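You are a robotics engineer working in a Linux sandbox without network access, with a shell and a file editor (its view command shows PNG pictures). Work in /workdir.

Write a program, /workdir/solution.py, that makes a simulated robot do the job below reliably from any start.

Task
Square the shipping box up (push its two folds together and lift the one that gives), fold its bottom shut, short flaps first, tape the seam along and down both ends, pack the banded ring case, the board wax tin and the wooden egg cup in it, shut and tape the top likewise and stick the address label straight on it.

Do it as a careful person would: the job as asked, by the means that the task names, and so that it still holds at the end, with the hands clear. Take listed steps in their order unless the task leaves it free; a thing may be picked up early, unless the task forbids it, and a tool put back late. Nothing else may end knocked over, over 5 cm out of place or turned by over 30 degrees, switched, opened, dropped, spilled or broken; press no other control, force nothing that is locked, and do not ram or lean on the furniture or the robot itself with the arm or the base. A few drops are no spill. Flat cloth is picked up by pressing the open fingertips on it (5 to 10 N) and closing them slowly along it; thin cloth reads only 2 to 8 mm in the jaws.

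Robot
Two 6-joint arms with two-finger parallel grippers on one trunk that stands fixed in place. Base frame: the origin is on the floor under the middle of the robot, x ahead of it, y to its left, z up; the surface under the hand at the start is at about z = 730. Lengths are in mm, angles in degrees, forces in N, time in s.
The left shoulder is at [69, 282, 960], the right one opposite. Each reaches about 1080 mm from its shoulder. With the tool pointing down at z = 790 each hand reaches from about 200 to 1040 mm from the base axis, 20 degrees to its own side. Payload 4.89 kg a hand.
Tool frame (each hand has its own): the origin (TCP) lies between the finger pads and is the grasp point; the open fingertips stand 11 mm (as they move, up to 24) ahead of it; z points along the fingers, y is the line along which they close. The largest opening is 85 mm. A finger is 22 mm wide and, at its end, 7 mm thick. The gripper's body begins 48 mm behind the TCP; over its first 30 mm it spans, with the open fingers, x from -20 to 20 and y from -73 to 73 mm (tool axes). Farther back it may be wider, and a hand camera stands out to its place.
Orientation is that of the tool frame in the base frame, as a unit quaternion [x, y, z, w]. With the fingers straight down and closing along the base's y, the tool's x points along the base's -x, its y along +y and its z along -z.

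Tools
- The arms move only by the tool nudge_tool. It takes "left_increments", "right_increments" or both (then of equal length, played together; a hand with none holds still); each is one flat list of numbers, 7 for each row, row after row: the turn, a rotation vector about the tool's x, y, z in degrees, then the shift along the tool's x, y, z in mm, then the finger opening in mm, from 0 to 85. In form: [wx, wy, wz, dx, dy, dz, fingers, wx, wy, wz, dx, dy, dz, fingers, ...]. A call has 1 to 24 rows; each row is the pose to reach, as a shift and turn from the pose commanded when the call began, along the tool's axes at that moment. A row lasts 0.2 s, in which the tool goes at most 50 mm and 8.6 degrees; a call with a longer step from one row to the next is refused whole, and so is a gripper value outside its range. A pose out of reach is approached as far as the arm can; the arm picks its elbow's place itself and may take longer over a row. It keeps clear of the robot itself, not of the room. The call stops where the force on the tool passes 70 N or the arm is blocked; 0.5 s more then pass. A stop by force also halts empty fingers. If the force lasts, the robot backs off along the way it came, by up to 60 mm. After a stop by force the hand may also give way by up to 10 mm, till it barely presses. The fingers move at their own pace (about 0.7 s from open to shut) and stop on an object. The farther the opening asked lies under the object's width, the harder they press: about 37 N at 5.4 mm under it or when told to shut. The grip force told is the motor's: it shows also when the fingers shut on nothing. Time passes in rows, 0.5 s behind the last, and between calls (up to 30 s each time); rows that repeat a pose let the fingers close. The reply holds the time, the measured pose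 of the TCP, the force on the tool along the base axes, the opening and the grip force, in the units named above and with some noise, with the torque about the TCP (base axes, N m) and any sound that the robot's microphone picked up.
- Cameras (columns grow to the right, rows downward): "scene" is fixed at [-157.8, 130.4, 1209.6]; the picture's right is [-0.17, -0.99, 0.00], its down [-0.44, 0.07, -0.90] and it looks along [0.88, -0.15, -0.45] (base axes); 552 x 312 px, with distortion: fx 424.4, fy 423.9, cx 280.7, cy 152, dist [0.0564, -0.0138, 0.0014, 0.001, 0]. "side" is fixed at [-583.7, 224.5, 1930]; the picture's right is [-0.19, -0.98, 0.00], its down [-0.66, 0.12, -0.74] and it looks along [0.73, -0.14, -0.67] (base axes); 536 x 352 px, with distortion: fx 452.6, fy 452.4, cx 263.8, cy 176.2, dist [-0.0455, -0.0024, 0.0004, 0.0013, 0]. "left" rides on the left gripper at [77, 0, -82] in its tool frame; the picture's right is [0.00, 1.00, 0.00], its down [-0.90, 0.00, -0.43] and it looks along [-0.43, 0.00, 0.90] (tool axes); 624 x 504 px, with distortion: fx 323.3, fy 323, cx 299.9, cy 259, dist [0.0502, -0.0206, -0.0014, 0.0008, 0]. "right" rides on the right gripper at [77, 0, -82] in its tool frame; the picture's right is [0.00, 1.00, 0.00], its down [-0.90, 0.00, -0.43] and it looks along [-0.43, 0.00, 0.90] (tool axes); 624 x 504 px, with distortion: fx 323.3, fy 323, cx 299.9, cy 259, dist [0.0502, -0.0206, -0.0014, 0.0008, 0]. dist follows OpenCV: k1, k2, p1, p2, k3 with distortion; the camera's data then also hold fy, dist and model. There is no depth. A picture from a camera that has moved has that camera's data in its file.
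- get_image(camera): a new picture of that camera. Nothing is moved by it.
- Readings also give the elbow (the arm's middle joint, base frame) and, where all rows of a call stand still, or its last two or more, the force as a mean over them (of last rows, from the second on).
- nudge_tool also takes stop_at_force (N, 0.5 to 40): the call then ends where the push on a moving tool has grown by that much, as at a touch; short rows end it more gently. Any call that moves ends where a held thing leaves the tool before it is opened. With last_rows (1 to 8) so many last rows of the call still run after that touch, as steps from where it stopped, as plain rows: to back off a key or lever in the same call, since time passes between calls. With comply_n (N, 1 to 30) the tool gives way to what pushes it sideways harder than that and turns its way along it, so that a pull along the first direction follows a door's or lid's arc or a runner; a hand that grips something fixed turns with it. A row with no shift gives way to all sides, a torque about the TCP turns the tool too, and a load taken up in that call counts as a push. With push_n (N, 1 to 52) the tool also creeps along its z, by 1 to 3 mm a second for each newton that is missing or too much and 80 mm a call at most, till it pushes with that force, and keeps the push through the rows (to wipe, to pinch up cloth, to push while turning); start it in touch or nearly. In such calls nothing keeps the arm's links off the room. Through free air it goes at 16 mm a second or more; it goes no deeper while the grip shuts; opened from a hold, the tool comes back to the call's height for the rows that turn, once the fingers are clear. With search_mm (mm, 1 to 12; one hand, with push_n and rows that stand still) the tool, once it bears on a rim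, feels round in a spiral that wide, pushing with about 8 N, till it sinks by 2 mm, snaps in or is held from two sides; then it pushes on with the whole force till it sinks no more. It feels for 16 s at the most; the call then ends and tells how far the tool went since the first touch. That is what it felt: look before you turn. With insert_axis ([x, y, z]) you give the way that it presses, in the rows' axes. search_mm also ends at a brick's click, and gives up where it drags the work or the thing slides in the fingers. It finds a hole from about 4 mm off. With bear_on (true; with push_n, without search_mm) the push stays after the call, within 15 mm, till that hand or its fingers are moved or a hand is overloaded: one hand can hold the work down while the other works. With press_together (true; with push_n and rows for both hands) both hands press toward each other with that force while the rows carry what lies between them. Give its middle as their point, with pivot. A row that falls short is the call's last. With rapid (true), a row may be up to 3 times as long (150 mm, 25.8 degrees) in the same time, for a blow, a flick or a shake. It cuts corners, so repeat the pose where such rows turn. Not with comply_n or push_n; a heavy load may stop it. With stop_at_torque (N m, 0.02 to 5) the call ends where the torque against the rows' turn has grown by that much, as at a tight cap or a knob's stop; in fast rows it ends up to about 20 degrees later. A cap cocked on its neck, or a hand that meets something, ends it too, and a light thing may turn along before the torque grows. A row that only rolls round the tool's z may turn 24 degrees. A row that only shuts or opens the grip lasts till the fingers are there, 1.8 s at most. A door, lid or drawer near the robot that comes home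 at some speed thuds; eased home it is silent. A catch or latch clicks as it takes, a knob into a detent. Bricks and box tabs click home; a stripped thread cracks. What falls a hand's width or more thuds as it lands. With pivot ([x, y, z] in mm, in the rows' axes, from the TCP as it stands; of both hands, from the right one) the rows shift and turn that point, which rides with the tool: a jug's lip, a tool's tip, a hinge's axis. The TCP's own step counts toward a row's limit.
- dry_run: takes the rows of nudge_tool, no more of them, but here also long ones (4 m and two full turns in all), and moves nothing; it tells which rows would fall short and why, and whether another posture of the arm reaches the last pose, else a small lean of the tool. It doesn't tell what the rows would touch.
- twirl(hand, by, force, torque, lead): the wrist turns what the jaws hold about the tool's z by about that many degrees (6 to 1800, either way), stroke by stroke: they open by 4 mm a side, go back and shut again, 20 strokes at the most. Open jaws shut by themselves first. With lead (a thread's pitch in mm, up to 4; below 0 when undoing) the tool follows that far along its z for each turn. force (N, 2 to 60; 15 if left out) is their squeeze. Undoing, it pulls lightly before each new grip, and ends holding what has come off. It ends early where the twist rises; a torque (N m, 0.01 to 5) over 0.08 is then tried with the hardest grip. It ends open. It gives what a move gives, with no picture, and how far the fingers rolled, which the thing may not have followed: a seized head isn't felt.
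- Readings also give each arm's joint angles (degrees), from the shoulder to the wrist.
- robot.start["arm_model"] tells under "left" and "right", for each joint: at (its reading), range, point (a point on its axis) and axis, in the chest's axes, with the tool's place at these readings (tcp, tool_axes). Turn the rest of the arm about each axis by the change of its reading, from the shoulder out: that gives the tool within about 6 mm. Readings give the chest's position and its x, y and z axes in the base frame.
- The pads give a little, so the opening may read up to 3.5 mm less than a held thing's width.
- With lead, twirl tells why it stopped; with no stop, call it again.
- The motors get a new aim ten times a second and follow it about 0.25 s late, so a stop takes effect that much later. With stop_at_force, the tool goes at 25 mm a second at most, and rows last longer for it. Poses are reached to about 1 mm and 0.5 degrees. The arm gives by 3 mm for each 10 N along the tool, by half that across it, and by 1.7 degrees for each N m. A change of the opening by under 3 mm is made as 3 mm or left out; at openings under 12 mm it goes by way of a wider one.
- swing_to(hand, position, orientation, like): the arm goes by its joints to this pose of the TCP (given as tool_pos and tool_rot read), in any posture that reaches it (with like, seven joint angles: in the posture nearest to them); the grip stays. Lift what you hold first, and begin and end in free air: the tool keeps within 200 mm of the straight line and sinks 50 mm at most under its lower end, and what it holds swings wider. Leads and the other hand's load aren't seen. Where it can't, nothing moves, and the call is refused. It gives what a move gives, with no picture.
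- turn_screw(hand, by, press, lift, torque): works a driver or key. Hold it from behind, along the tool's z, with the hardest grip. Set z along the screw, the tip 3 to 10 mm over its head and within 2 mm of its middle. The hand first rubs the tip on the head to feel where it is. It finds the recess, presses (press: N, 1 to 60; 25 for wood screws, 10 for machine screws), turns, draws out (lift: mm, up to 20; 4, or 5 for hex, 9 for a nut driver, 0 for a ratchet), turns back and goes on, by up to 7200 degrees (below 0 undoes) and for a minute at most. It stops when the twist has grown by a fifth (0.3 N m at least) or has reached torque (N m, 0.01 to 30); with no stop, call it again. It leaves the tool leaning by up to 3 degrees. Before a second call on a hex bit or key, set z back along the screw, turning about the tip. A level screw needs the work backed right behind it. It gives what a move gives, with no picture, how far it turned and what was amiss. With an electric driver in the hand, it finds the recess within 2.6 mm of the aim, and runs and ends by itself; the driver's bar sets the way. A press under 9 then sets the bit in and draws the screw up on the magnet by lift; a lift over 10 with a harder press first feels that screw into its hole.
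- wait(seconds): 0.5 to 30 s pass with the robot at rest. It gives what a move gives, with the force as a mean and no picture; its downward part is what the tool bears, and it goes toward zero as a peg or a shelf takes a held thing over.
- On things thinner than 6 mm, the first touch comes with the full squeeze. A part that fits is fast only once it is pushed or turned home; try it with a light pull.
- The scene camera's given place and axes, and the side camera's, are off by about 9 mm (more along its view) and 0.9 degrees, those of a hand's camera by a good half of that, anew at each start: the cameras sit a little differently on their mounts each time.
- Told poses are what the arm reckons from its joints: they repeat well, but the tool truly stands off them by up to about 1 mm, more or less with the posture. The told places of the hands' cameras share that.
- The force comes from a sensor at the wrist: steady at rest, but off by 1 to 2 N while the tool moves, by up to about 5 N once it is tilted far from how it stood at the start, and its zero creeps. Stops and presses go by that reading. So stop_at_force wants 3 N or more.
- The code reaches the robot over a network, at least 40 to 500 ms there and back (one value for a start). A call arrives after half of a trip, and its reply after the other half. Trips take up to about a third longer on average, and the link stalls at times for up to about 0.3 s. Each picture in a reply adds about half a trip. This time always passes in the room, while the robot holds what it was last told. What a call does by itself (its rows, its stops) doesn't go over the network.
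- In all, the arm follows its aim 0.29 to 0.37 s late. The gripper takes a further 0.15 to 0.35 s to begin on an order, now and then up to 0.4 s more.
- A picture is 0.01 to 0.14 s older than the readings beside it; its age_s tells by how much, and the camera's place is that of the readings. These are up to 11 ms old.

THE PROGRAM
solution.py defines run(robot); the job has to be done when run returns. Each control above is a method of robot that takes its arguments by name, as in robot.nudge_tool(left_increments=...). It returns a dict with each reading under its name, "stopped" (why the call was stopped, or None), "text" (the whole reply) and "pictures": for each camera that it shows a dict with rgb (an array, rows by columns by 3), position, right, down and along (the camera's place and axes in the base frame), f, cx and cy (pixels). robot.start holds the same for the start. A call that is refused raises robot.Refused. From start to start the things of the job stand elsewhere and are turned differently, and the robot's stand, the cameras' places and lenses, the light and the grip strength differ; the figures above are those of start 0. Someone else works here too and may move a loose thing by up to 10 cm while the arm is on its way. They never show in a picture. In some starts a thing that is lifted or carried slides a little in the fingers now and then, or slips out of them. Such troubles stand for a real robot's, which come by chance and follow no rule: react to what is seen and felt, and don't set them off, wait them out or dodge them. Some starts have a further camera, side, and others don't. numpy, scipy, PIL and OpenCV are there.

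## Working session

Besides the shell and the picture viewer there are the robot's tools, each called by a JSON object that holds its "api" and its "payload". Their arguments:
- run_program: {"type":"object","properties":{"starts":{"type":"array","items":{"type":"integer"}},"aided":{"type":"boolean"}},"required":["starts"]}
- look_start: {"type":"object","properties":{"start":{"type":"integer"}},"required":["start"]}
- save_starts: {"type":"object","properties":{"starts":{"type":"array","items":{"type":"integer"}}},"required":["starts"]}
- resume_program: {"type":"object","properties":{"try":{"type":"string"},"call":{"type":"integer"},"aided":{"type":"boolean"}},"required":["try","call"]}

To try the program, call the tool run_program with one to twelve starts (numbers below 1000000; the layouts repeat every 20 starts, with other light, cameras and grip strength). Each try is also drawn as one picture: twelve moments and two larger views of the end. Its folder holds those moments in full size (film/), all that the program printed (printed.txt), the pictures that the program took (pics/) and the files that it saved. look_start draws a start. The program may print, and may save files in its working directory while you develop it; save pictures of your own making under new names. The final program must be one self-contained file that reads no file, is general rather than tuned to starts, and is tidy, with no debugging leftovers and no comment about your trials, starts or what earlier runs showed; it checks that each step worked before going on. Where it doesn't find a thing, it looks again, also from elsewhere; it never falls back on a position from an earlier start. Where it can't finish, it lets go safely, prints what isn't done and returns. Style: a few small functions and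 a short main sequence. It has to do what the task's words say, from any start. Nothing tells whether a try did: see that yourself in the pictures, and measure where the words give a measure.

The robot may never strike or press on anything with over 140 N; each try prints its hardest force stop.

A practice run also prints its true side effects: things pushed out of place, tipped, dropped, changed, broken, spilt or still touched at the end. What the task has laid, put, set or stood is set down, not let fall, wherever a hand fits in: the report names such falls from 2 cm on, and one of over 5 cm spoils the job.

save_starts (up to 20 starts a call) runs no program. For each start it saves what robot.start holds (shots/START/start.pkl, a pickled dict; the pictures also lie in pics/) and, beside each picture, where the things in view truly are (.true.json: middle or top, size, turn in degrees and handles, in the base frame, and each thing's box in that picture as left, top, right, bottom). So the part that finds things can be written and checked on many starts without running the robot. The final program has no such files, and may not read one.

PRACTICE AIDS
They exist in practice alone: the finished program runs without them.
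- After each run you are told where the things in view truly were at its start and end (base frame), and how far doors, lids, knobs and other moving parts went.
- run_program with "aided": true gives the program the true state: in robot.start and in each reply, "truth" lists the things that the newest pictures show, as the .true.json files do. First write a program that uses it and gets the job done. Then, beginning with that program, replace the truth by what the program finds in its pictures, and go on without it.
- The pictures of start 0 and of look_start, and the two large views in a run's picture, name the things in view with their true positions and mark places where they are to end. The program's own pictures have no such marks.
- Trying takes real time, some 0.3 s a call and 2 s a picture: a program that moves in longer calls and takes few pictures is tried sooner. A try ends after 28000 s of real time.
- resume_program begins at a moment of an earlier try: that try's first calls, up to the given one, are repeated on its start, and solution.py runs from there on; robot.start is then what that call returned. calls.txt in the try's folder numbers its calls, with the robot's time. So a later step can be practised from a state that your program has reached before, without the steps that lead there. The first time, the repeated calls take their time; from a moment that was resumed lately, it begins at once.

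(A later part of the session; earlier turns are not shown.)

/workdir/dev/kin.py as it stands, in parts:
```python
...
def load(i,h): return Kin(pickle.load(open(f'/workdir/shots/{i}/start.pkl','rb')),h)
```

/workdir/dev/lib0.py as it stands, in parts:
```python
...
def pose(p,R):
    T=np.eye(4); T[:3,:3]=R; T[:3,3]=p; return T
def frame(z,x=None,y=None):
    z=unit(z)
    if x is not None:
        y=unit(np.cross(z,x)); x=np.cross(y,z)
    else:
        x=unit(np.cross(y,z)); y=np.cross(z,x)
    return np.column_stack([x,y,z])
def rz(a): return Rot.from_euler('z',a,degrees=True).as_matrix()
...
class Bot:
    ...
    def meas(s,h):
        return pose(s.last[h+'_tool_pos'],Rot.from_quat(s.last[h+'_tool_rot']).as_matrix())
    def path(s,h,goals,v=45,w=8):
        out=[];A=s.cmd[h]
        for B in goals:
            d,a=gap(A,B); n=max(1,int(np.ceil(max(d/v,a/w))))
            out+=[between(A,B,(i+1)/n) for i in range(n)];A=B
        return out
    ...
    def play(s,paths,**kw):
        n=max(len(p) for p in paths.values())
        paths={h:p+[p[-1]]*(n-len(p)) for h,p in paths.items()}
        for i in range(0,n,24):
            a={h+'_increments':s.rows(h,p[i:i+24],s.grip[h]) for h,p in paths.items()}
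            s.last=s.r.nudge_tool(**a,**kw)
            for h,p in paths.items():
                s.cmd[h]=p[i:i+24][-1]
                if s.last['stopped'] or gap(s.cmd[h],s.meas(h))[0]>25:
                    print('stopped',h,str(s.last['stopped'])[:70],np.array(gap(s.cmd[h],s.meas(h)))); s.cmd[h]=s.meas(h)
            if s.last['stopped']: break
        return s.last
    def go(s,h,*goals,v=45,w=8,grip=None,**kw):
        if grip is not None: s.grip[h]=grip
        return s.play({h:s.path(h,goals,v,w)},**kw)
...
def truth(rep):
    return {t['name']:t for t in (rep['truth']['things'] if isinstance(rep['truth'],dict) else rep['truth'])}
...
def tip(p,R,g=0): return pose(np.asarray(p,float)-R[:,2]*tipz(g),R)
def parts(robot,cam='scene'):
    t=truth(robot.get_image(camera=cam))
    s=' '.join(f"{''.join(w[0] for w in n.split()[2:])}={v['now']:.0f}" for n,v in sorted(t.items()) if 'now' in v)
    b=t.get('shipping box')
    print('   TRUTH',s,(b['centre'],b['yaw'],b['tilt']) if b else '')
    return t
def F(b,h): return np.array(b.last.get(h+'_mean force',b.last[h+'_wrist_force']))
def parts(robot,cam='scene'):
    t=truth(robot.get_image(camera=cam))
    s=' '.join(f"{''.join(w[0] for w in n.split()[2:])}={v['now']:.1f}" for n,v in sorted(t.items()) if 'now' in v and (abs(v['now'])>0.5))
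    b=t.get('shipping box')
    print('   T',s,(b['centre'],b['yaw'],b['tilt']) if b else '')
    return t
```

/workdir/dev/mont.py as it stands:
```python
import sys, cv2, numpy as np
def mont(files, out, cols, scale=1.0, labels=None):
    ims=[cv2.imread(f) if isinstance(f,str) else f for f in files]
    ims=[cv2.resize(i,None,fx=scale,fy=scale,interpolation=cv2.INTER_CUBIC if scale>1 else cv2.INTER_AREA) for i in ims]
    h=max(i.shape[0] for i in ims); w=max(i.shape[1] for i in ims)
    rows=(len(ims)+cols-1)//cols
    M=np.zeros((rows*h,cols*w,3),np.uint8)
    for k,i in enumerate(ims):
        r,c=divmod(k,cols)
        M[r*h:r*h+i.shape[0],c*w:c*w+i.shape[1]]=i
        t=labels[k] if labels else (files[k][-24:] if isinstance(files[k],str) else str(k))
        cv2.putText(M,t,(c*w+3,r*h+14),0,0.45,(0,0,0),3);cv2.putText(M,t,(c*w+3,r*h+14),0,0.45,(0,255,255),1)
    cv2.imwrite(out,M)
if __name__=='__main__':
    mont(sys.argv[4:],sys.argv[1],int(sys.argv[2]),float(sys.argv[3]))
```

View /workdir/tmp/a.png

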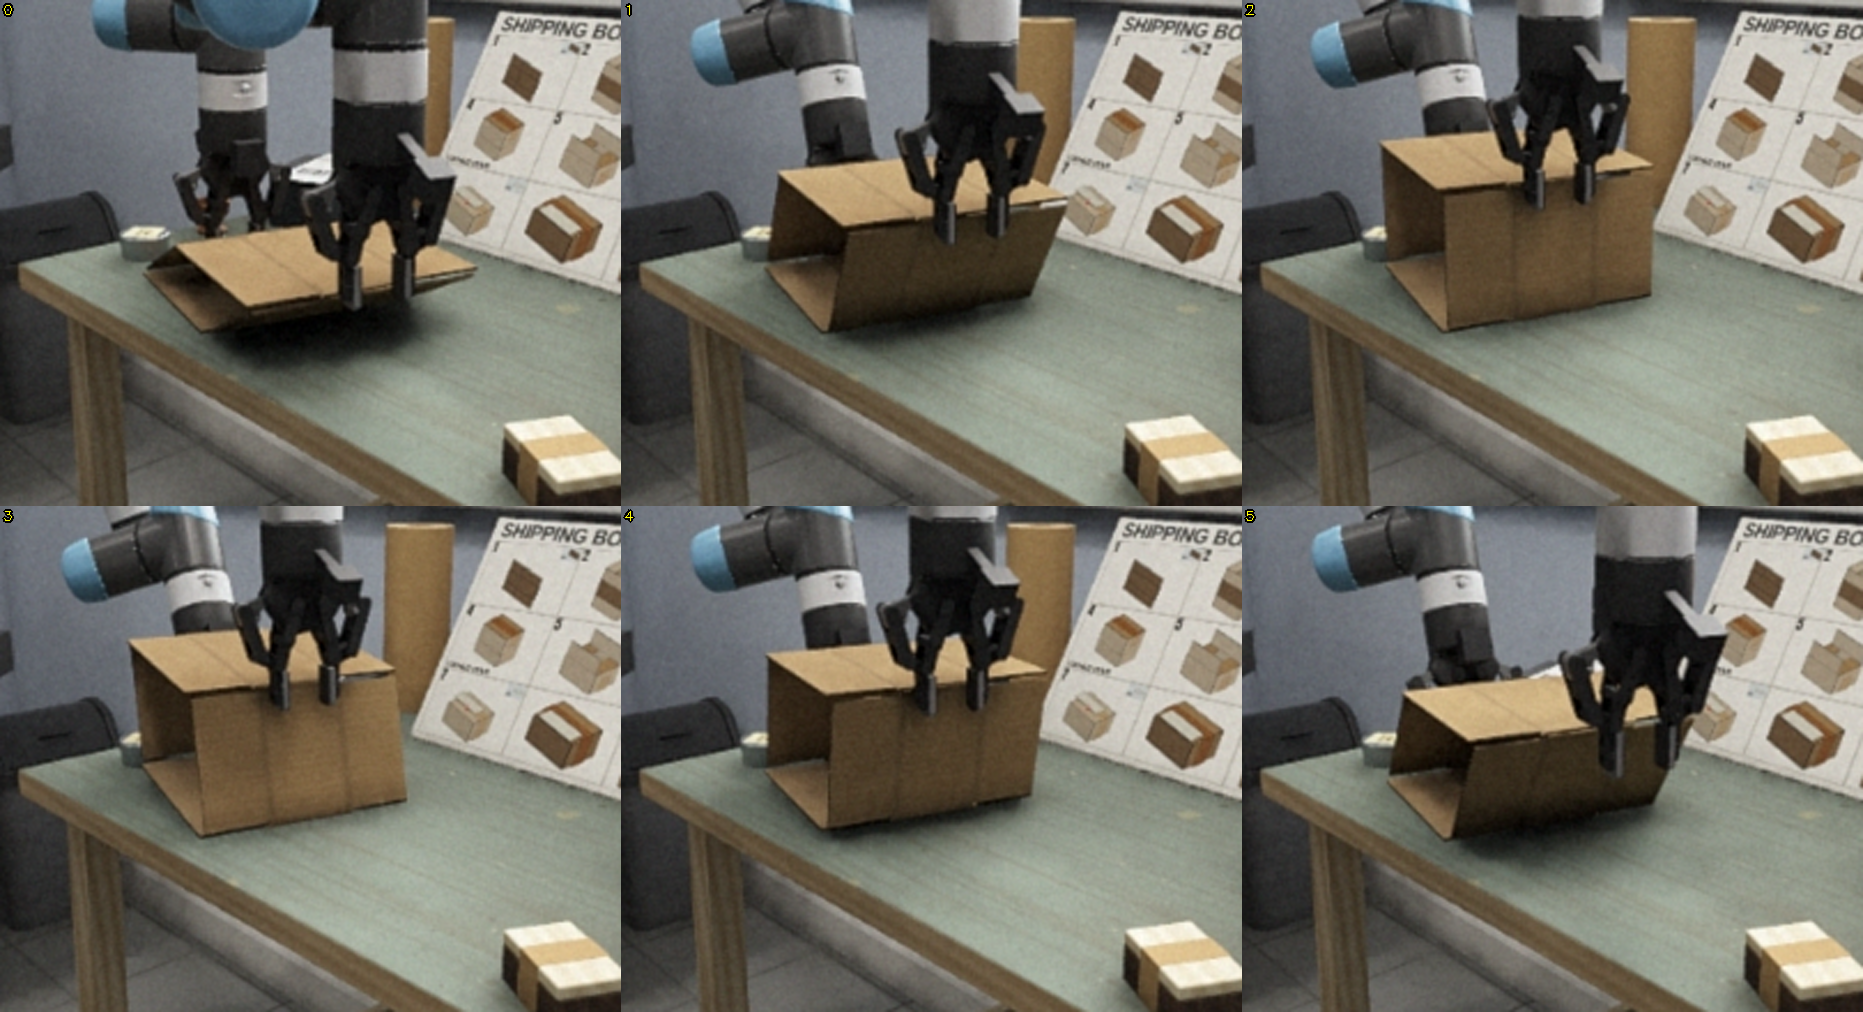

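```bash
cd /workdir && tail -8 runs/007_start7/calls.txt; cat > dev/e4.py <<'E'
def run(robot):
    b=Bot(robot)
    Rb=rz(-60); o=np.array([640,18,730.])
    P=lambda x,y,z: o+Rb@[x,y,z]
    V=lambda x,y,z: Rb@np.array([x,y,z],float)
    def rep(a):
        b.last=robot.wait(seconds=0.5)
        print(a,F(b,'left')@Rb,F(b,'right')@Rb,end=''); return parts(robot)
    RR=frame(V(0,0,-1),x=V(1,0,0))
    RL=frame(V(0,.866,-.5),x=V(0,0,1))
    b.go('left',pose(b.cmd['left'][:3,3]+V(-10,0,220),b.cmd['left'][:3,:3]))
    b.go('left',tip(P(-40,-170,200),RL),tip(P(-40,-150,40),RL),tip(P(-40,-98,25),RL),grip=0,v=30)
    b.go('left',tip(P(-40,-98,0),RL),v=2,stop_at_force=5); rep('pin'); print(b.last['left_joint angles'])
    b.go('left',pose(b.cmd['left'][:3,3]+[0,0,-1],RL)); rep('pin')
    def at(a):
        A=np.radians(a); return tip(P(95+130*np.cos(A)+15,0,130*np.sin(A)-10),RR,40)
    def at2(a):
        A=np.radians(a); return tip(P(95+120*np.cos(A)+11+3*np.sin(A),0,120*np.sin(A)+3-3*np.cos(A)),RR,40)
    for top in (100,115,130,145):
        b.go('right',*[(at(a) if a<100 else at2(a)) for a in range(55,top+1,5)],v=15); rep(top)
        b.go('right',*[(at(a) if a<100 else at2(a)) for a in range(top,49,-5)],v=15); rep('off')
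E
cat dev/lib0.py dev/e4.py > solution.py
```

```text
41 41.8 s get_image
42 45.8 s nudge_tool
43 46.8 s wait
44 46.9 s get_image
45 52.5 s wait
46 52.5 s get_image
47 73.1 s wait
48 73.2 s get_image
```

{"api": "resume_program", "payload": {"try": "runs/007_start7", "call": 45, "aided": true}}

```text
start 7: the program ran to its end; ended at 102 s after 32 calls; force stops 0; side effects: parcel right is still touched; parcel front bottom is still touched; picture: runs/008_start7/film.png
truly, at the start (base frame, mm): shipping box middle [640.0, 17.0, 732.0], turned -60.0 degrees; banded ring case middle [872.0, -371.0, 748.0], turned -71.0 degrees; shipping box inside top [606.0, -3.0, 798.0], turned -60.0 degrees; board wax tin middle [480.0, 115.0, 744.0], turned 84.0 degrees; wooden egg cup middle [539.0, 216.0, 750.0], turned 129.0 degrees; address label middle [680.0, 264.0, 805.0], turned -22.0 degrees; label feeder middle [681.0, 267.0, 767.0], turned -22.0 degrees; shipping box back bottom flap middle [637.0, -135.0, 740.0], turned to 0.0 degrees (shut 90.0, open 0.0); shipping box right bottom flap middle [656.0, -159.0, 734.0], turned to -0.0 degrees (shut 90.0, open 0.0); shipping box left wall middle [625.0, 43.0, 738.0], turned to 2.0 degrees (shut 90.0, open 0.0); shipping box left bottom flap middle [560.0, 5.0, 738.0], turned to 0.0 degrees (shut 90.0, open 0.0); shipping box left top flap middle [690.0, 81.0, 738.0], turned to 0.0 degrees (shut 90.0, open 0.0); shipping box back wall middle [705.0, -95.0, 740.0], turned to 178.0 degrees (shut 90.0, open 0.0); shipping box right wall middle [721.0, -122.0, 734.0], turned to 2.0 degrees (shut 90.0, open 0.0); shipping box front bottom flap middle [572.0, -23.0, 732.0], turned to 0.0 degrees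 (shut 90.0, open 0.0); shipping box front top flap middle [708.0, 57.0, 732.0], turned to 0.0 degrees (shut 90.0, open 0.0)
truly, at the end (base frame, mm): shipping box middle [637.0, 29.0, 732.0], turned -56.0 degrees; banded ring case middle [872.0, -371.0, 748.0], turned -71.0 degrees; shipping box inside top [604.0, 6.0, 799.0], turned -56.0 degrees; board wax tin middle [480.0, 115.0, 744.0], turned 84.0 degrees; wooden egg cup middle [539.0, 216.0, 750.0], turned 129.0 degrees; address label middle [683.0, 272.0, 809.0], turned -22.0 degrees; shipping box front bottom flap middle [572.0, -16.0, 732.0], turned to 0.5 degrees (shut 90.0, open 0.0); shipping box right wall middle [668.0, -18.0, 786.0], turned to 128.6 degrees (shut 90.0, open 0.0); shipping box right bottom flap middle [606.0, -60.0, 785.0], turned to -0.0 degrees (shut 90.0, open 0.0); shipping box back bottom flap middle [525.0, 51.0, 837.0], turned to 0.0 degrees (shut 90.0, open 0.0); shipping box right top flap middle [730.0, 24.0, 786.0], turned to -0.0 degrees (shut 90.0, open 0.0); shipping box left bottom flap middle [498.0, 100.0, 783.0], turned to 0.0 degrees (shut 90.0, open 0.0); shipping box back wall middle [591.0, 95.0, 837.0], turned to 51.4 degrees (shut 90.0, open 0.0); shipping box back top flap middle [656.0, 139.0, 839.0], turned to -1.3 degrees (shut 90.0, open 0.0); shipping box front top flap middle [702.0, 73.0, 733.0], turned to 0.0 degrees (shut 90.0, open 0.0); shipping box left wall middle [560.0, 142.0, 784.0], turned to 128.6 degrees (shut 90.0, open 0.0)
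truly, parts that move: shipping box back bottom flap turns from 90 (shut) to 0 (open) degrees: 0 at the start, 0 to 0 on the way, 0 at the end; shipping box right bottom flap turns from 90 (shut) to 0 (open) degrees: -0 at the start, -0 to -0 on the way, -0 at the end; shipping box left wall turns from 90 (shut) to 0 (open) degrees: 2 at the start, 2 to 135 on the way, 128.6 at the end; shipping box left bottom flap turns from 90 (shut) to 0 (open) degrees: 0 at the start, 0 to 0 on the way, 0 at the end; shipping box left top flap turns from 90 (shut) to 0 (open) degrees: 0 at the start, 0 to 1.4 on the way, 1.4 at the end; shipping box back wall turns from 90 (shut) to 0 (open) degrees: 178 at the start, 45 to 178 on the way, 51.4 at the end; shipping box right wall turns from 90 (shut) to 0 (open) degrees: 2 at the start, 2 to 135 on the way, 128.6 at the end; shipping box front bottom flap turns from 90 (shut) to 0 (open) degrees: 0 at the start, 0 to 0.5 on the way, 0.5 at the end
stopped left stopped in row 9 (left hand): the force on the tool changed by as much [12.5  0.4]
pin [ 0.5 -1.6  0.3] [ 0.4  0.1 -0.5]   T bw=123.0 lw=57.0 rw=57.0 ([640.0, 17.0, 732.0], -60.0, 0)
[49.7, 54.0, 0.0, 104.4, 175.5, 148.7, -110.2]
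pin [-0.3 -1.6  2.2] [ 0.3  0.1 -0.6]   T bw=123.0 lw=57.0 rw=57.0 ([640.0, 17.0, 732.0], -60.0, 0)
100 [-0.4 -0.9  2.6] [ 1.5  0.5 -0.9]   T bw=80.2 lw=99.8 rw=99.8 ([640.0, 19.0, 732.0], -59.0, 0)
off [-0.4 -1.   2.5] [ 0.  -0.1 -0.2]   T bw=123.0 lw=57.0 rw=57.0 ([640.0, 19.0, 732.0], -59.0, 0)
115 [-0.6 -0.9  2.6] [ 1.9 -0.1  0.4]   T bw=65.4 lw=114.6 rw=114.6 ([640.0, 20.0, 732.0], -59.0, 0)
off [-0.6 -1.1  2.6] [ 0.2  0.2 -0.4]   T bw=116.2 ltf=1.3 lw=63.8 rw=63.8 ([640.0, 20.0, 732.0], -59.0, 0)
130 [-0.3 -0.8  2.5] [ 1.8 -0.9  1.3]   T bw=50.4 lw=129.6 rw=129.6 ([640.0, 20.0, 732.0], -59.0, 0)
off [-0.3 -0.9  2.6] [ 0.1  0.3 -0.2]   T bw=101.5 ltf=1.4 lw=78.5 rw=78.5 ([640.0, 20.0, 732.0], -59.0, 0)
145 [-1.1 -1.3  2. ] [17.1 -6.2 27.3]   T btf=-4.8 bw=45.0 lw=135.0 rw=135.0 ([637.0, 28.0, 732.0], -56.0, 0)
stopped right stopped in row 4 (right hand): the held thing left the tool; the comma [164.6   0.1]
off [ 0.2 -1.5  0. ] [ 1.   0.6 -0.5]   T btf=-1.3 bw=51.4 lw=128.6 rw=128.6 ([637.0, 29.0, 732.0], -56.0, 1)
```

```bash
cd /workdir && cat > dev/cam.py <<'E'
import numpy as np, cv2, json
def loadpic(f):
    c=json.load(open(f[:-4]+'.json')); c={k:(np.array(v) if isinstance(v,list) else v) for k,v in c.items()}
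    c['rgb']=cv2.imread(f)[:,:,::-1].copy(); return c
def project(c,P):
    P=np.asarray(P,float); d=P-c['position']; z=d@c['along']; x=d@c['right']/z; y=d@c['down']/z
    k1,k2,p1,p2,k3=c['dist']; r=x*x+y*y; s=1+r*(k1+r*(k2+r*k3))
    return np.stack([c['cx']+c['f']*(x*s+2*p1*x*y+p2*(r+2*x*x)),c['cy']+c['fy']*(y*s+p1*(r+2*y*y)+2*p2*x*y)],-1)
def ortho(c,o,ex,ey,xr,yr,s=2):
    xs=np.arange(xr[0],xr[1],1/s); ys=np.arange(yr[1],yr[0],-1/s)
    P=np.array(o,float)+xs[None,:,None]*np.array(ex)+ys[:,None,None]*np.array(ey)
    uv=project(c,P).astype(np.float32)
    return cv2.remap(c['rgb'][:,:,::-1],uv[...,0],uv[...,1],cv2.INTER_CUBIC)
def grid(im,xr,yr,s,step=20):
    im=im.copy()
    for x in range(int(np.ceil(xr[0]/step))*step,xr[1],step):
        for y in range(int(np.ceil(yr[0]/step))*step,yr[1],step):
            cv2.drawMarker(im,(int((x-xr[0])*s),int((yr[1]-y)*s)),(255,255,0),0,5,1)
        cv2.putText(im,str(x),(int((x-xr[0])*s)-10,12),0,0.4,(0,255,255),1)
    for y in range(int(np.ceil(yr[0]/step))*step,yr[1],step): cv2.putText(im,str(y),(0,int((yr[1]-y)*s)+4),0,0.4,(0,255,255),1)
    return im
E
python3 - <<'E'
import sys; sys.path.insert(0,'dev')
from cam import *
a=np.radians(51); ex=np.array([np.cos(a),np.sin(a),0]); ey=np.array([-np.sin(a),np.cos(a),0])
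out=[]
for f,z in (('runs/002_start12/pics/003_right.png',784),('runs/002_start12/pics/003_right.png',776),('runs/003_start12/pics/016_right.png',776)):
    c=loadpic(f); out.append(grid(ortho(c,[925,-213,z],ex,ey,(-170,170),(-70,70),4),(-170,170),(-70,70),4))
cv2.imwrite('tmp/a.png',np.vstack(out))
E
```

```text
(no output)
```

View /workdir/tmp/a.png

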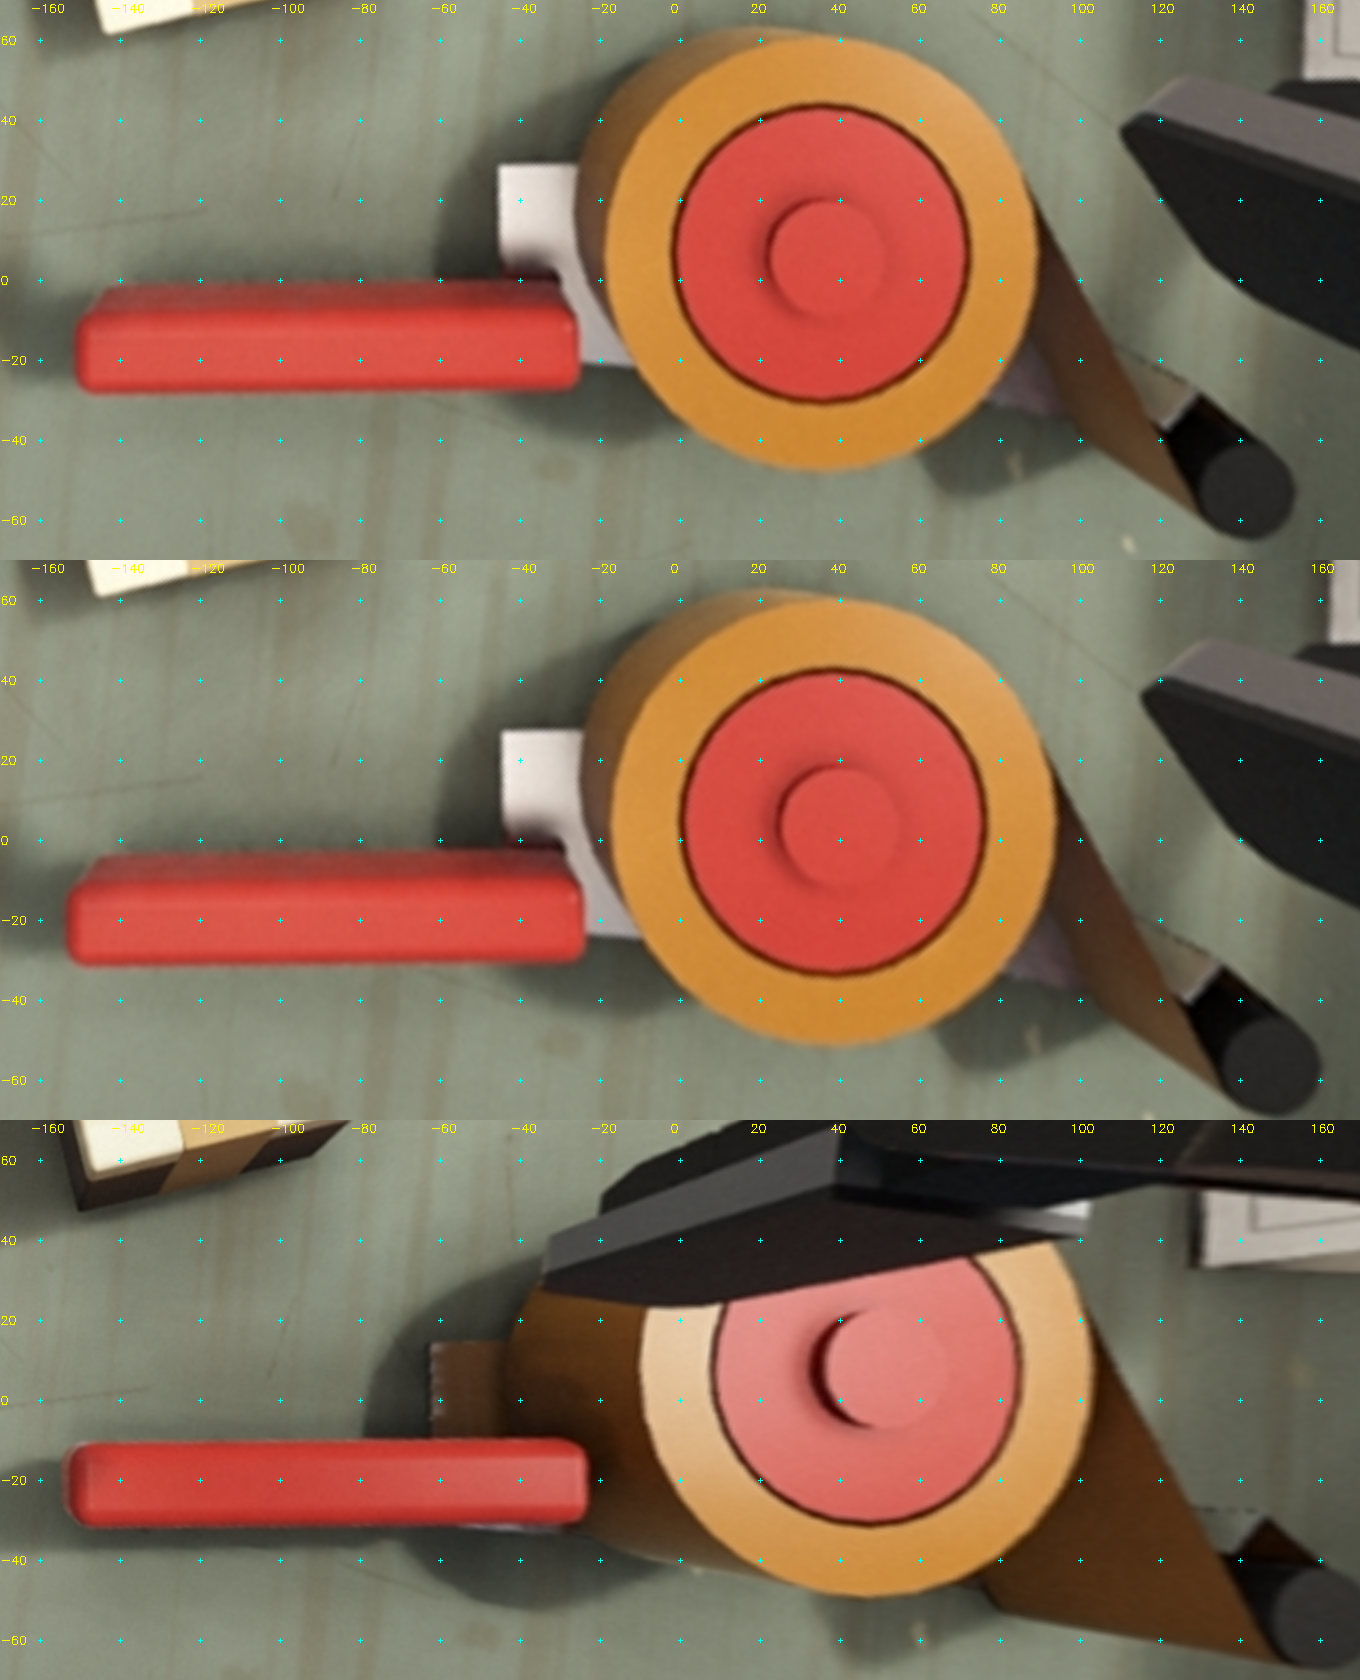

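```bash
cd /workdir && python3 - <<'E'
s=open('dev/lib0.py').read()
s=s.replace("""        for i in range(0,n,24):""","""        for i in range(0,n,24):""")
s=s.replace("            if s.last['stopped']: break","""            if 'sound' in s.last['text']: print('SOUND',[l for l in s.last['text'].splitlines() if 'sound' in l])
            if s.last['stopped']: break""")
s+='''
def ry(a): return Rot.from_euler('y',a,degrees=True).as_matrix()
def rx(a): return Rot.from_euler('x',a,degrees=True).as_matrix()
'''
open('dev/lib0.py','w').write(s)
E
cat > dev/e5.py <<'E'
def run(robot):
    b=Bot(robot)
    T=truth(robot.start); g=T['red tape gun']
    G=pose(g['centre'],rz(g['yaw']))
    ph=np.radians(38)
    grip=pose([-50,-19.5,3],frame([np.sin(ph),0,-np.cos(ph)],x=[0,0,1]))   # tool in gun frame
    nose=pose([141.5,-50.5,0],np.eye(3))
    hold=np.linalg.inv(nose)@grip
    up=pose([0,0,150],np.eye(3))
    mid=pose([700,-300,1000],frame([0,0,-1],x=[0,1,0]))
    b.go('right',mid,up@G@grip,grip=50); print(b.last['right_joint angles'])
    b.go('right',G@grip,v=20); robot.get_image(camera='right')
    b.go('right',G@grip,grip=0)
    b.go('right',up@G@grip,v=20); print(truth(robot.get_image(camera='scene')).get('red tape gun')); robot.get_image(camera='right')
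    Rb=rz(98); o=np.array([631,-125,741.5])
    def gun(x,z,lean):
        R=np.column_stack([[0,0,-1],[-1,0,0],[0,1,0]])
        return pose(o+Rb@[x,0,z+12],Rb@ry(lean)@R)@hold
    b.go('right',gun(-70,80,0),v=25,w=6); print(b.last['right_joint angles']); print(truth(robot.get_image(camera='scene')).get('red tape gun'))
    RL=frame(Rb@[-.3,-.0,-1],y=Rb@[0,1,0]*1.0)
    RL=frame(Rb@[-.5,0,-1],x=Rb@[1,0,0])
    b.go('left',tip(o+Rb@[200,0,150],RL,60),tip(o+Rb@[200,0,8],RL,60),grip=60,v=30)
    b.go('left',tip(o+Rb@[200,0,-15],RL,60),v=2,stop_at_force=10)
    b.go('left',pose(b.cmd['left'][:3,3]-[0,0,3],RL))
    robot.get_image(camera='left'); robot.get_image(camera='right')
    def rep(a,pic=True):
        b.last=robot.wait(seconds=0.5)
        print(a,'L',F(b,'left')@Rb,'R',F(b,'right')@Rb-f0,np.array(b.last['right_ft_torque'])@Rb*1000-t0,'nose',((b.meas('right')@np.linalg.inv(hold))[:3,3]-o)@Rb,b.last['right_gripper_width'],[k for k in b.last if k not in k0])
        if pic: robot.get_image(camera='left')
    b.go('right',gun(-70,10,0),v=20); b.last=robot.wait(seconds=0.5); f0=F(b,'right')@Rb; t0=np.array(b.last['right_ft_torque'])@Rb*1000; k0=set(b.last)
    for z in (4,2,0,-2):
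        b.go('right',gun(-70,z,0)); rep(z,False)
    for x in (-65,-60,-50,-30,0,30):
        b.go('right',gun(x,-2,0),v=5); rep(x,x>-40)
    for z in (5,15,30):
        b.go('right',gun(30,z,0),v=5); rep(('up',z))
    for l in (-20,-35,-50):
        b.go('right',gun(30,30,l),v=5,w=4); rep(('lean',l))
    for x in (40,55):
        b.go('right',gun(x,30,-50),v=5,w=4); rep(('pull',x))
    b.go('right',gun(55,90,-50),v=10,w=4); rep('away')
    print(b.last['text']); print(robot.get_image(camera='scene')['truth'])
E
cat dev/lib0.py dev/e5.py > solution.py
```

```text
(no output)
```

{"api": "run_program", "payload": {"starts": [12], "aided": true}}

```text
start 12: the program ran to its end; ended at 82 s after 68 calls; force stops 0; side effects: parcel label feed is still touched; parcel label is still touched; parcel gun is still touched; picture: runs/009_start12/film.png
truly, at the start (base frame, mm): shipping box middle [613.0, 3.0, 732.0], turned -82.0 degrees; banded ring case middle [777.0, -242.0, 748.0], turned 65.0 degrees; shipping box inside top [574.0, -2.0, 798.0], turned -82.0 degrees; board wax tin middle [469.0, 143.0, 744.0], turned 78.0 degrees; wooden egg cup middle [785.0, 84.0, 750.0], turned 27.0 degrees; address label middle [575.0, 231.0, 805.0], turned -55.0 degrees; wrapping paper roll middle [725.0, 399.0, 855.0], turned -45.0 degrees; shipping box right top flap middle [710.0, -145.0, 734.0], turned to -0.0 degrees (shut 90.0, open 0.0); shipping box right wall middle [636.0, -155.0, 734.0], turned to 2.0 degrees (shut 90.0, open 0.0); shipping box back top flap middle [709.0, -114.0, 740.0], turned to 0.0 degrees (shut 90.0, open 0.0); shipping box back wall middle [631.0, -125.0, 740.0], turned to 178.0 degrees (shut 90.0, open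 0.0); shipping box right bottom flap middle [561.0, -166.0, 734.0], turned to -0.0 degrees (shut 90.0, open 0.0); label feeder middle [578.0, 233.0, 767.0], turned -55.0 degrees; shipping box back bottom flap middle [553.0, -136.0, 740.0], turned to 0.0 degrees (shut 90.0, open 0.0); red tape gun middle [925.0, -213.0, 759.0], turned 51.0 degrees; packing leaflet middle [917.0, 180.0, 863.0], turned -40.0 degrees
truly, at the end (base frame, mm): banded ring case middle [777.0, -242.0, 748.0], turned 65.0 degrees; shipping box inside top [574.0, -2.0, 798.0], turned -82.0 degrees; board wax tin middle [469.0, 143.0, 744.0], turned 78.0 degrees; wooden egg cup middle [785.0, 84.0, 750.0], turned 27.0 degrees; address label middle [575.0, 231.0, 805.0], turned -55.0 degrees; shipping box left wall middle [609.0, 33.0, 738.0], turned to 2.0 degrees (shut 90.0, open 0.0); red tape gun middle [647.0, -207.0, 896.0], turned 88.0 degrees; shipping box left top flap middle [683.0, 44.0, 738.0], turned to 0.0 degrees (shut 90.0, open 0.0); shipping box left bottom flap middle [535.0, 23.0, 738.0], turned to 0.0 degrees (shut 90.0, open 0.0); shipping box front top flap middle [691.0, 14.0, 732.0], turned to 0.0 degrees (shut 90.0, open 0.0); shipping box front bottom flap middle [535.0, -8.0, 732.0], turned to -0.0 degrees (shut 90.0, open 0.0); label feeder middle [578.0, 233.0, 767.0], turned -55.0 degrees; shipping box back wall middle [631.0, -125.0, 740.0], turned to 178.0 degrees (shut 90.0, open 0.0); shipping box back top flap middle [709.0, -114.0, 740.0], turned to 0.0 degrees (shut 90.0, open 0.0); shipping box back bottom flap middle [553.0, -136.0, 740.0], turned to 0.0 degrees (shut 90.0, open 0.0); shipping box right bottom flap middle [561.0, -166.0, 734.0], turned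 to 0.0 degrees (shut 90.0, open 0.0)
truly, parts that move: shipping box right top flap turns from 90 (shut) to 0 (open) degrees: -0 at the start, -0 to -0 on the way, -0 at the end; shipping box right wall turns from 90 (shut) to 0 (open) degrees: 2 at the start, 2 to 2 on the way, 2 at the end; shipping box back top flap turns from 90 (shut) to 0 (open) degrees: 0 at the start, 0 to 0 on the way, 0 at the end; shipping box back wall turns from 90 (shut) to 0 (open) degrees: 178 at the start, 178 to 178 on the way, 178 at the end; shipping box right bottom flap turns from 90 (shut) to 0 (open) degrees: -0 at the start, -0 to -0 on the way, 0 at the end; shipping box back bottom flap turns from 90 (shut) to 0 (open) degrees: 0 at the start, 0 to 0 on the way, 0 at the end; shipping box front top flap turns from 90 (shut) to 0 (open) degrees: 0 at the start, 0 to 0 on the way, 0 at the end; shipping box front bottom flap turns from 90 (shut) to 0 (open) degrees: 0 at the start, 0 to 0 on the way, -0 at the end
40.0], 'yaw': 27.0, 'tilt': 0, 'foot_top_z': [730.0, 770.0]}, {'name': 'address label', 'centre': [575.0, 231.0, 805.0], 'size': [62.0, 160.0, 0.0], 'yaw': -55.0, 'tilt': 0, 'foot_top_z': [805.0, 806.0]}, {'name': 'shipping box left wall', 'centre': [609.0, 33.0, 738.0], 'moves': 'turns', 'axis': [-0.99, -0.14, 0.0], 'pivot': [618.0, -31.0, 738.0], 'now': 2.0, 'shut_open': [90.0, 0.0]}, {'name': 'red tape gun', 'centre': [647.0, -207.0, 896.0], 'size': [307.0, 125.0, 58.0], 'yaw': 88.0, 'tilt': 95, 'foot_top_z': [748.0, 1044.0], 'handles': [[643.0, -268.0, 969.0]]}, {'name': 'shipping box left top flap', 'centre': [683.0, 44.0, 738.0], 'handles': [[708.0, 47.0, 738.0]], 'moves': 'turns', 'axis': [-0.14, 0.99, -0.03], 'pivot': [650.0, 39.0, 738.0], 'now': 0.0, 'shut_open':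 [90.0, 0.0]}, {'name': 'shipping box left bottom flap', 'centre': [535.0, 23.0, 738.0], 'handles': [[513.0, -1.0, 739.0]], 'moves': 'turns', 'axis': [0.14, -0.99, 0.03], 'pivot': [568.0, 27.0, 738.0], 'now': 0.0, 'shut_open': [90.0, 0.0]}, {'name': 'shipping box front top flap', 'centre': [691.0, 14.0, 732.0], 'handles': [[716.0, 18.0, 732.0]], 'moves': 'turns', 'axis': [0.14, -0.99, 0.0], 'pivot': [658.0, 10.0, 732.0], 'now': 0.0, 'shut_open': [90.0, 0.0]}, {'name': 'shipping box front bottom flap', 'centre': [535.0, -8.0, 732.0], 'handles': [[506.0, 19.0, 732.0]], 'moves': 'turns', 'axis': [-0.14, 0.99, 0.0], 'pivot': [568.0, -3.0, 732.0], 'now': -0.0, 'shut_open': [90.0, 0.0]}, {'name': 'label feeder', 'centre': [578.0, 233.0, 767.0], 'size': [120.0, 118.0, 75.0], 'yaw': -55.0, 'tilt': 0, 'foot_top_z': [730.0, 805.0]}, {'name': 'shipping box back wall', 'centre': [631.0, -125.0, 740.0], 'moves': 'turns', 'axis': [-0.99, -0.14, 0.0], 'pivot': [645.0, -219.0, 738.0], 'now': 178.0, 'shut_open': [90.0, 0.0]}, {'name': 'shipping box back top flap', 'centre': [709.0, -114.0, 740.0], 'handles': [[734.0, -111.0, 740.0]], 'moves': 'turns', 'axis': [-0.14, 0.99, 0.0], 'pivot': [677.0, -119.0, 740.0], 'now': 0.0, 'shut_open': [90.0, 0.0]}, {'name': 'shipping box back bottom flap', 'centre': [553.0, -136.0, 740.0], 'handles': [[533.0, -170.0, 740.0]], 'moves': 'turns', 'axis': [0.14, -0.99, 0.0], 'pivot': [586.0, -132.0, 740.0], 'now': 0.0, 'shut_open': [90.0, 0.0]}, {'name': 'shipping box right bottom flap', 'centre': [561.0, -166.0, 734.0], 'handles': [[534.0, -149.0, 733.0]], 'moves': 'turns', 'axis': [-0.14, 0.99, -0.03], 'pivot': [594.0, -161.0, 734.0], 'now': 0.0, 'shut_open': [90.0, 0.0]}]
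```

```bash
cd /workdir && cut -c1-260 runs/009_start12/printed.txt | head -40; python3 dev/mont.py tmp/a.png 4 0.75 $(ls runs/009_start12/pics/*.png | grep -v 000_)
```

```text
[-7.2, 46.4, 0.0, 72.2, 140.7, 58.6, 128.3]
{'name': 'red tape gun', 'centre': [928.0, -213.0, 904.0], 'size': [307.0, 125.0, 58.0], 'yaw': 51.0, 'tilt': 8, 'foot_top_z': [855.0, 954.0], 'handles': [[883.0, -296.0, 917.0]]}
[4.9, 10.0, 0.0, 126.3, 188.2, 87.5, -2.0]
{'name': 'red tape gun', 'centre': [652.0, -241.0, 974.0], 'size': [307.0, 125.0, 58.0], 'yaw': 8.0, 'tilt': 98, 'foot_top_z': [818.0, 1130.0], 'handles': [[637.0, -226.0, 1066.0]]}
stopped left stopped in row 6 (left hand): the force on the tool changed by as much [20.6  2.8]
4 L [-3.5  2.3 10.9] R [ 0.1 -0.2 -0.1] [-43.9  46.6 -30. ] nose [-69.5   1.   16.1] 22.0 []
2 L [-3.5  2.3 10.9] R [ 0.2 -0.1 -0.1] [-77.8  21.  -30. ] nose [-69.4   0.8  14.3] 22.0 []
0 L [-3.6  2.3 10.9] R [ 0.2 -0.1 -0. ] [-69.3   9.7 -20. ] nose [-69.4   0.6  11.9] 22.0 []
-2 L [-3.7  2.3 10.8] R [-0.2 -0.3  3.8] [-103.2  -15.8  -50. ] nose [-69.4   0.1  11.1] 22.0 []
-65 L [-3.6  2.3 10.8] R [-0.7 -0.2  3.6] [-65.  -31.3 -10. ] nose [-64.8   0.3  11.1] 22.0 []
-60 L [-3.7  2.1 10.7] R [-1.4 -0.1  6.8] [-142.8  -10.2    0. ] nose [-59.7   0.3  11.4] 22.0 []
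-50 L [-3.7  2.2 10.7] R [-1.1  0.2  6.8] [-213.5  -10.4  -10. ] nose [-49.6  -0.3  11.9] 22.0 []
-30 L [-3.7  2.1 10.7] R [-1.7  0.5  8.3] [-219.1  -50.    10. ] nose [-29.7  -0.3  12.5] 22.0 []
0 L [-3.7  2.1 10.6] R [-1.8  0.  10.7] [-243.2   -6.2  -60. ] nose [ 0.3 -0.7 13.6] 22.0 []
30 L [-3.7  2.  10.6] R [-1.8  0.3 12.6] [-252.8 -146.2    0. ] nose [31.  -0.7 14.5] 22.0 []
('up', 5) L [-3.5  2.4 10.9] R [ 0.1  0.1 -0.4] [-55.2  38.1 -50. ] nose [30.5  0.4 17.1] 22.0 []
('up', 15) L [-3.5  2.4 10.8] R [-0.   0.1 -1. ] [-107.5   25.2  -60. ] nose [30.   0.3 26.8] 22.0 []
('up', 30) L [-3.4  2.3 10.8] R [ 0.1  0.1 -0.9] [-157.1   32.2  -50. ] nose [30.6  0.3 41.6] 22.0 []
('lean', -20) L [-3.4  2.3 10.8] R [-0.   0.6 -0.2] [-110.6  146.8    0. ] nose [30.1  1.  41.9] 22.0 []
('lean', -35) L [-3.4  2.4 10.9] R [-0.6  0.9 -0.1] [-115.   187.8   70. ] nose [30.2  1.1 41.6] 22.0 []
('lean', -50) L [-3.2  2.2 11. ] R [-0.8  0.8  0. ] [-61.5 281.3 160. ] nose [30.7  0.3 41.9] 22.0 []
('pull', 40) L [-3.2  2.2 11. ] R [-1.3  0.7 -0.1] [-108.   237.3  190. ] nose [40.7  0.4 41.7] 22.0 []
('pull', 55) L [-3.3  2.1 10.9] R [-1.4  0.6 -0. ] [-88.2 234.6 240. ] nose [55.2  0.5 41.8] 22.0 []
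away L [-3.2  2.1 11. ] R [-0.4  0.4 -0.4] [-115.1  258.5   80. ] nose [ 55.2  -0.1 102. ] 22.0 []
t: 81.4
left_tool_pos: [603.1, 82.5, 766.4]
left_tool_rot: [0.639, 0.738, -0.142, 0.165]
left_wrist_force: [-1.7, -3.5, 11.1]
left_mean force: [-1.65, -3.46, 10.97]
left_ft_torque: [1.34, 0.22, 0.29]
left_gripper_width: 60.4
left_finger_force: 0.1
left_joint angles: [10.7, 36.6, 0.0, 111.0, 156.4, 66.4, -69.2]
left_elbow: [308.1, 365.9, 1300.9]
right_tool_pos: [643.4, -235.9, 942.6]
right_tool_rot: [0.129, 0.825, 0.407, 0.37]
right_wrist_force: [0.9, -0.8, -4.1]
right_mean force: [1.0, -0.88, -4.0]
right_ft_torque: [0.01, 0.14, 0.26]
right_gripper_width: 22.0
```

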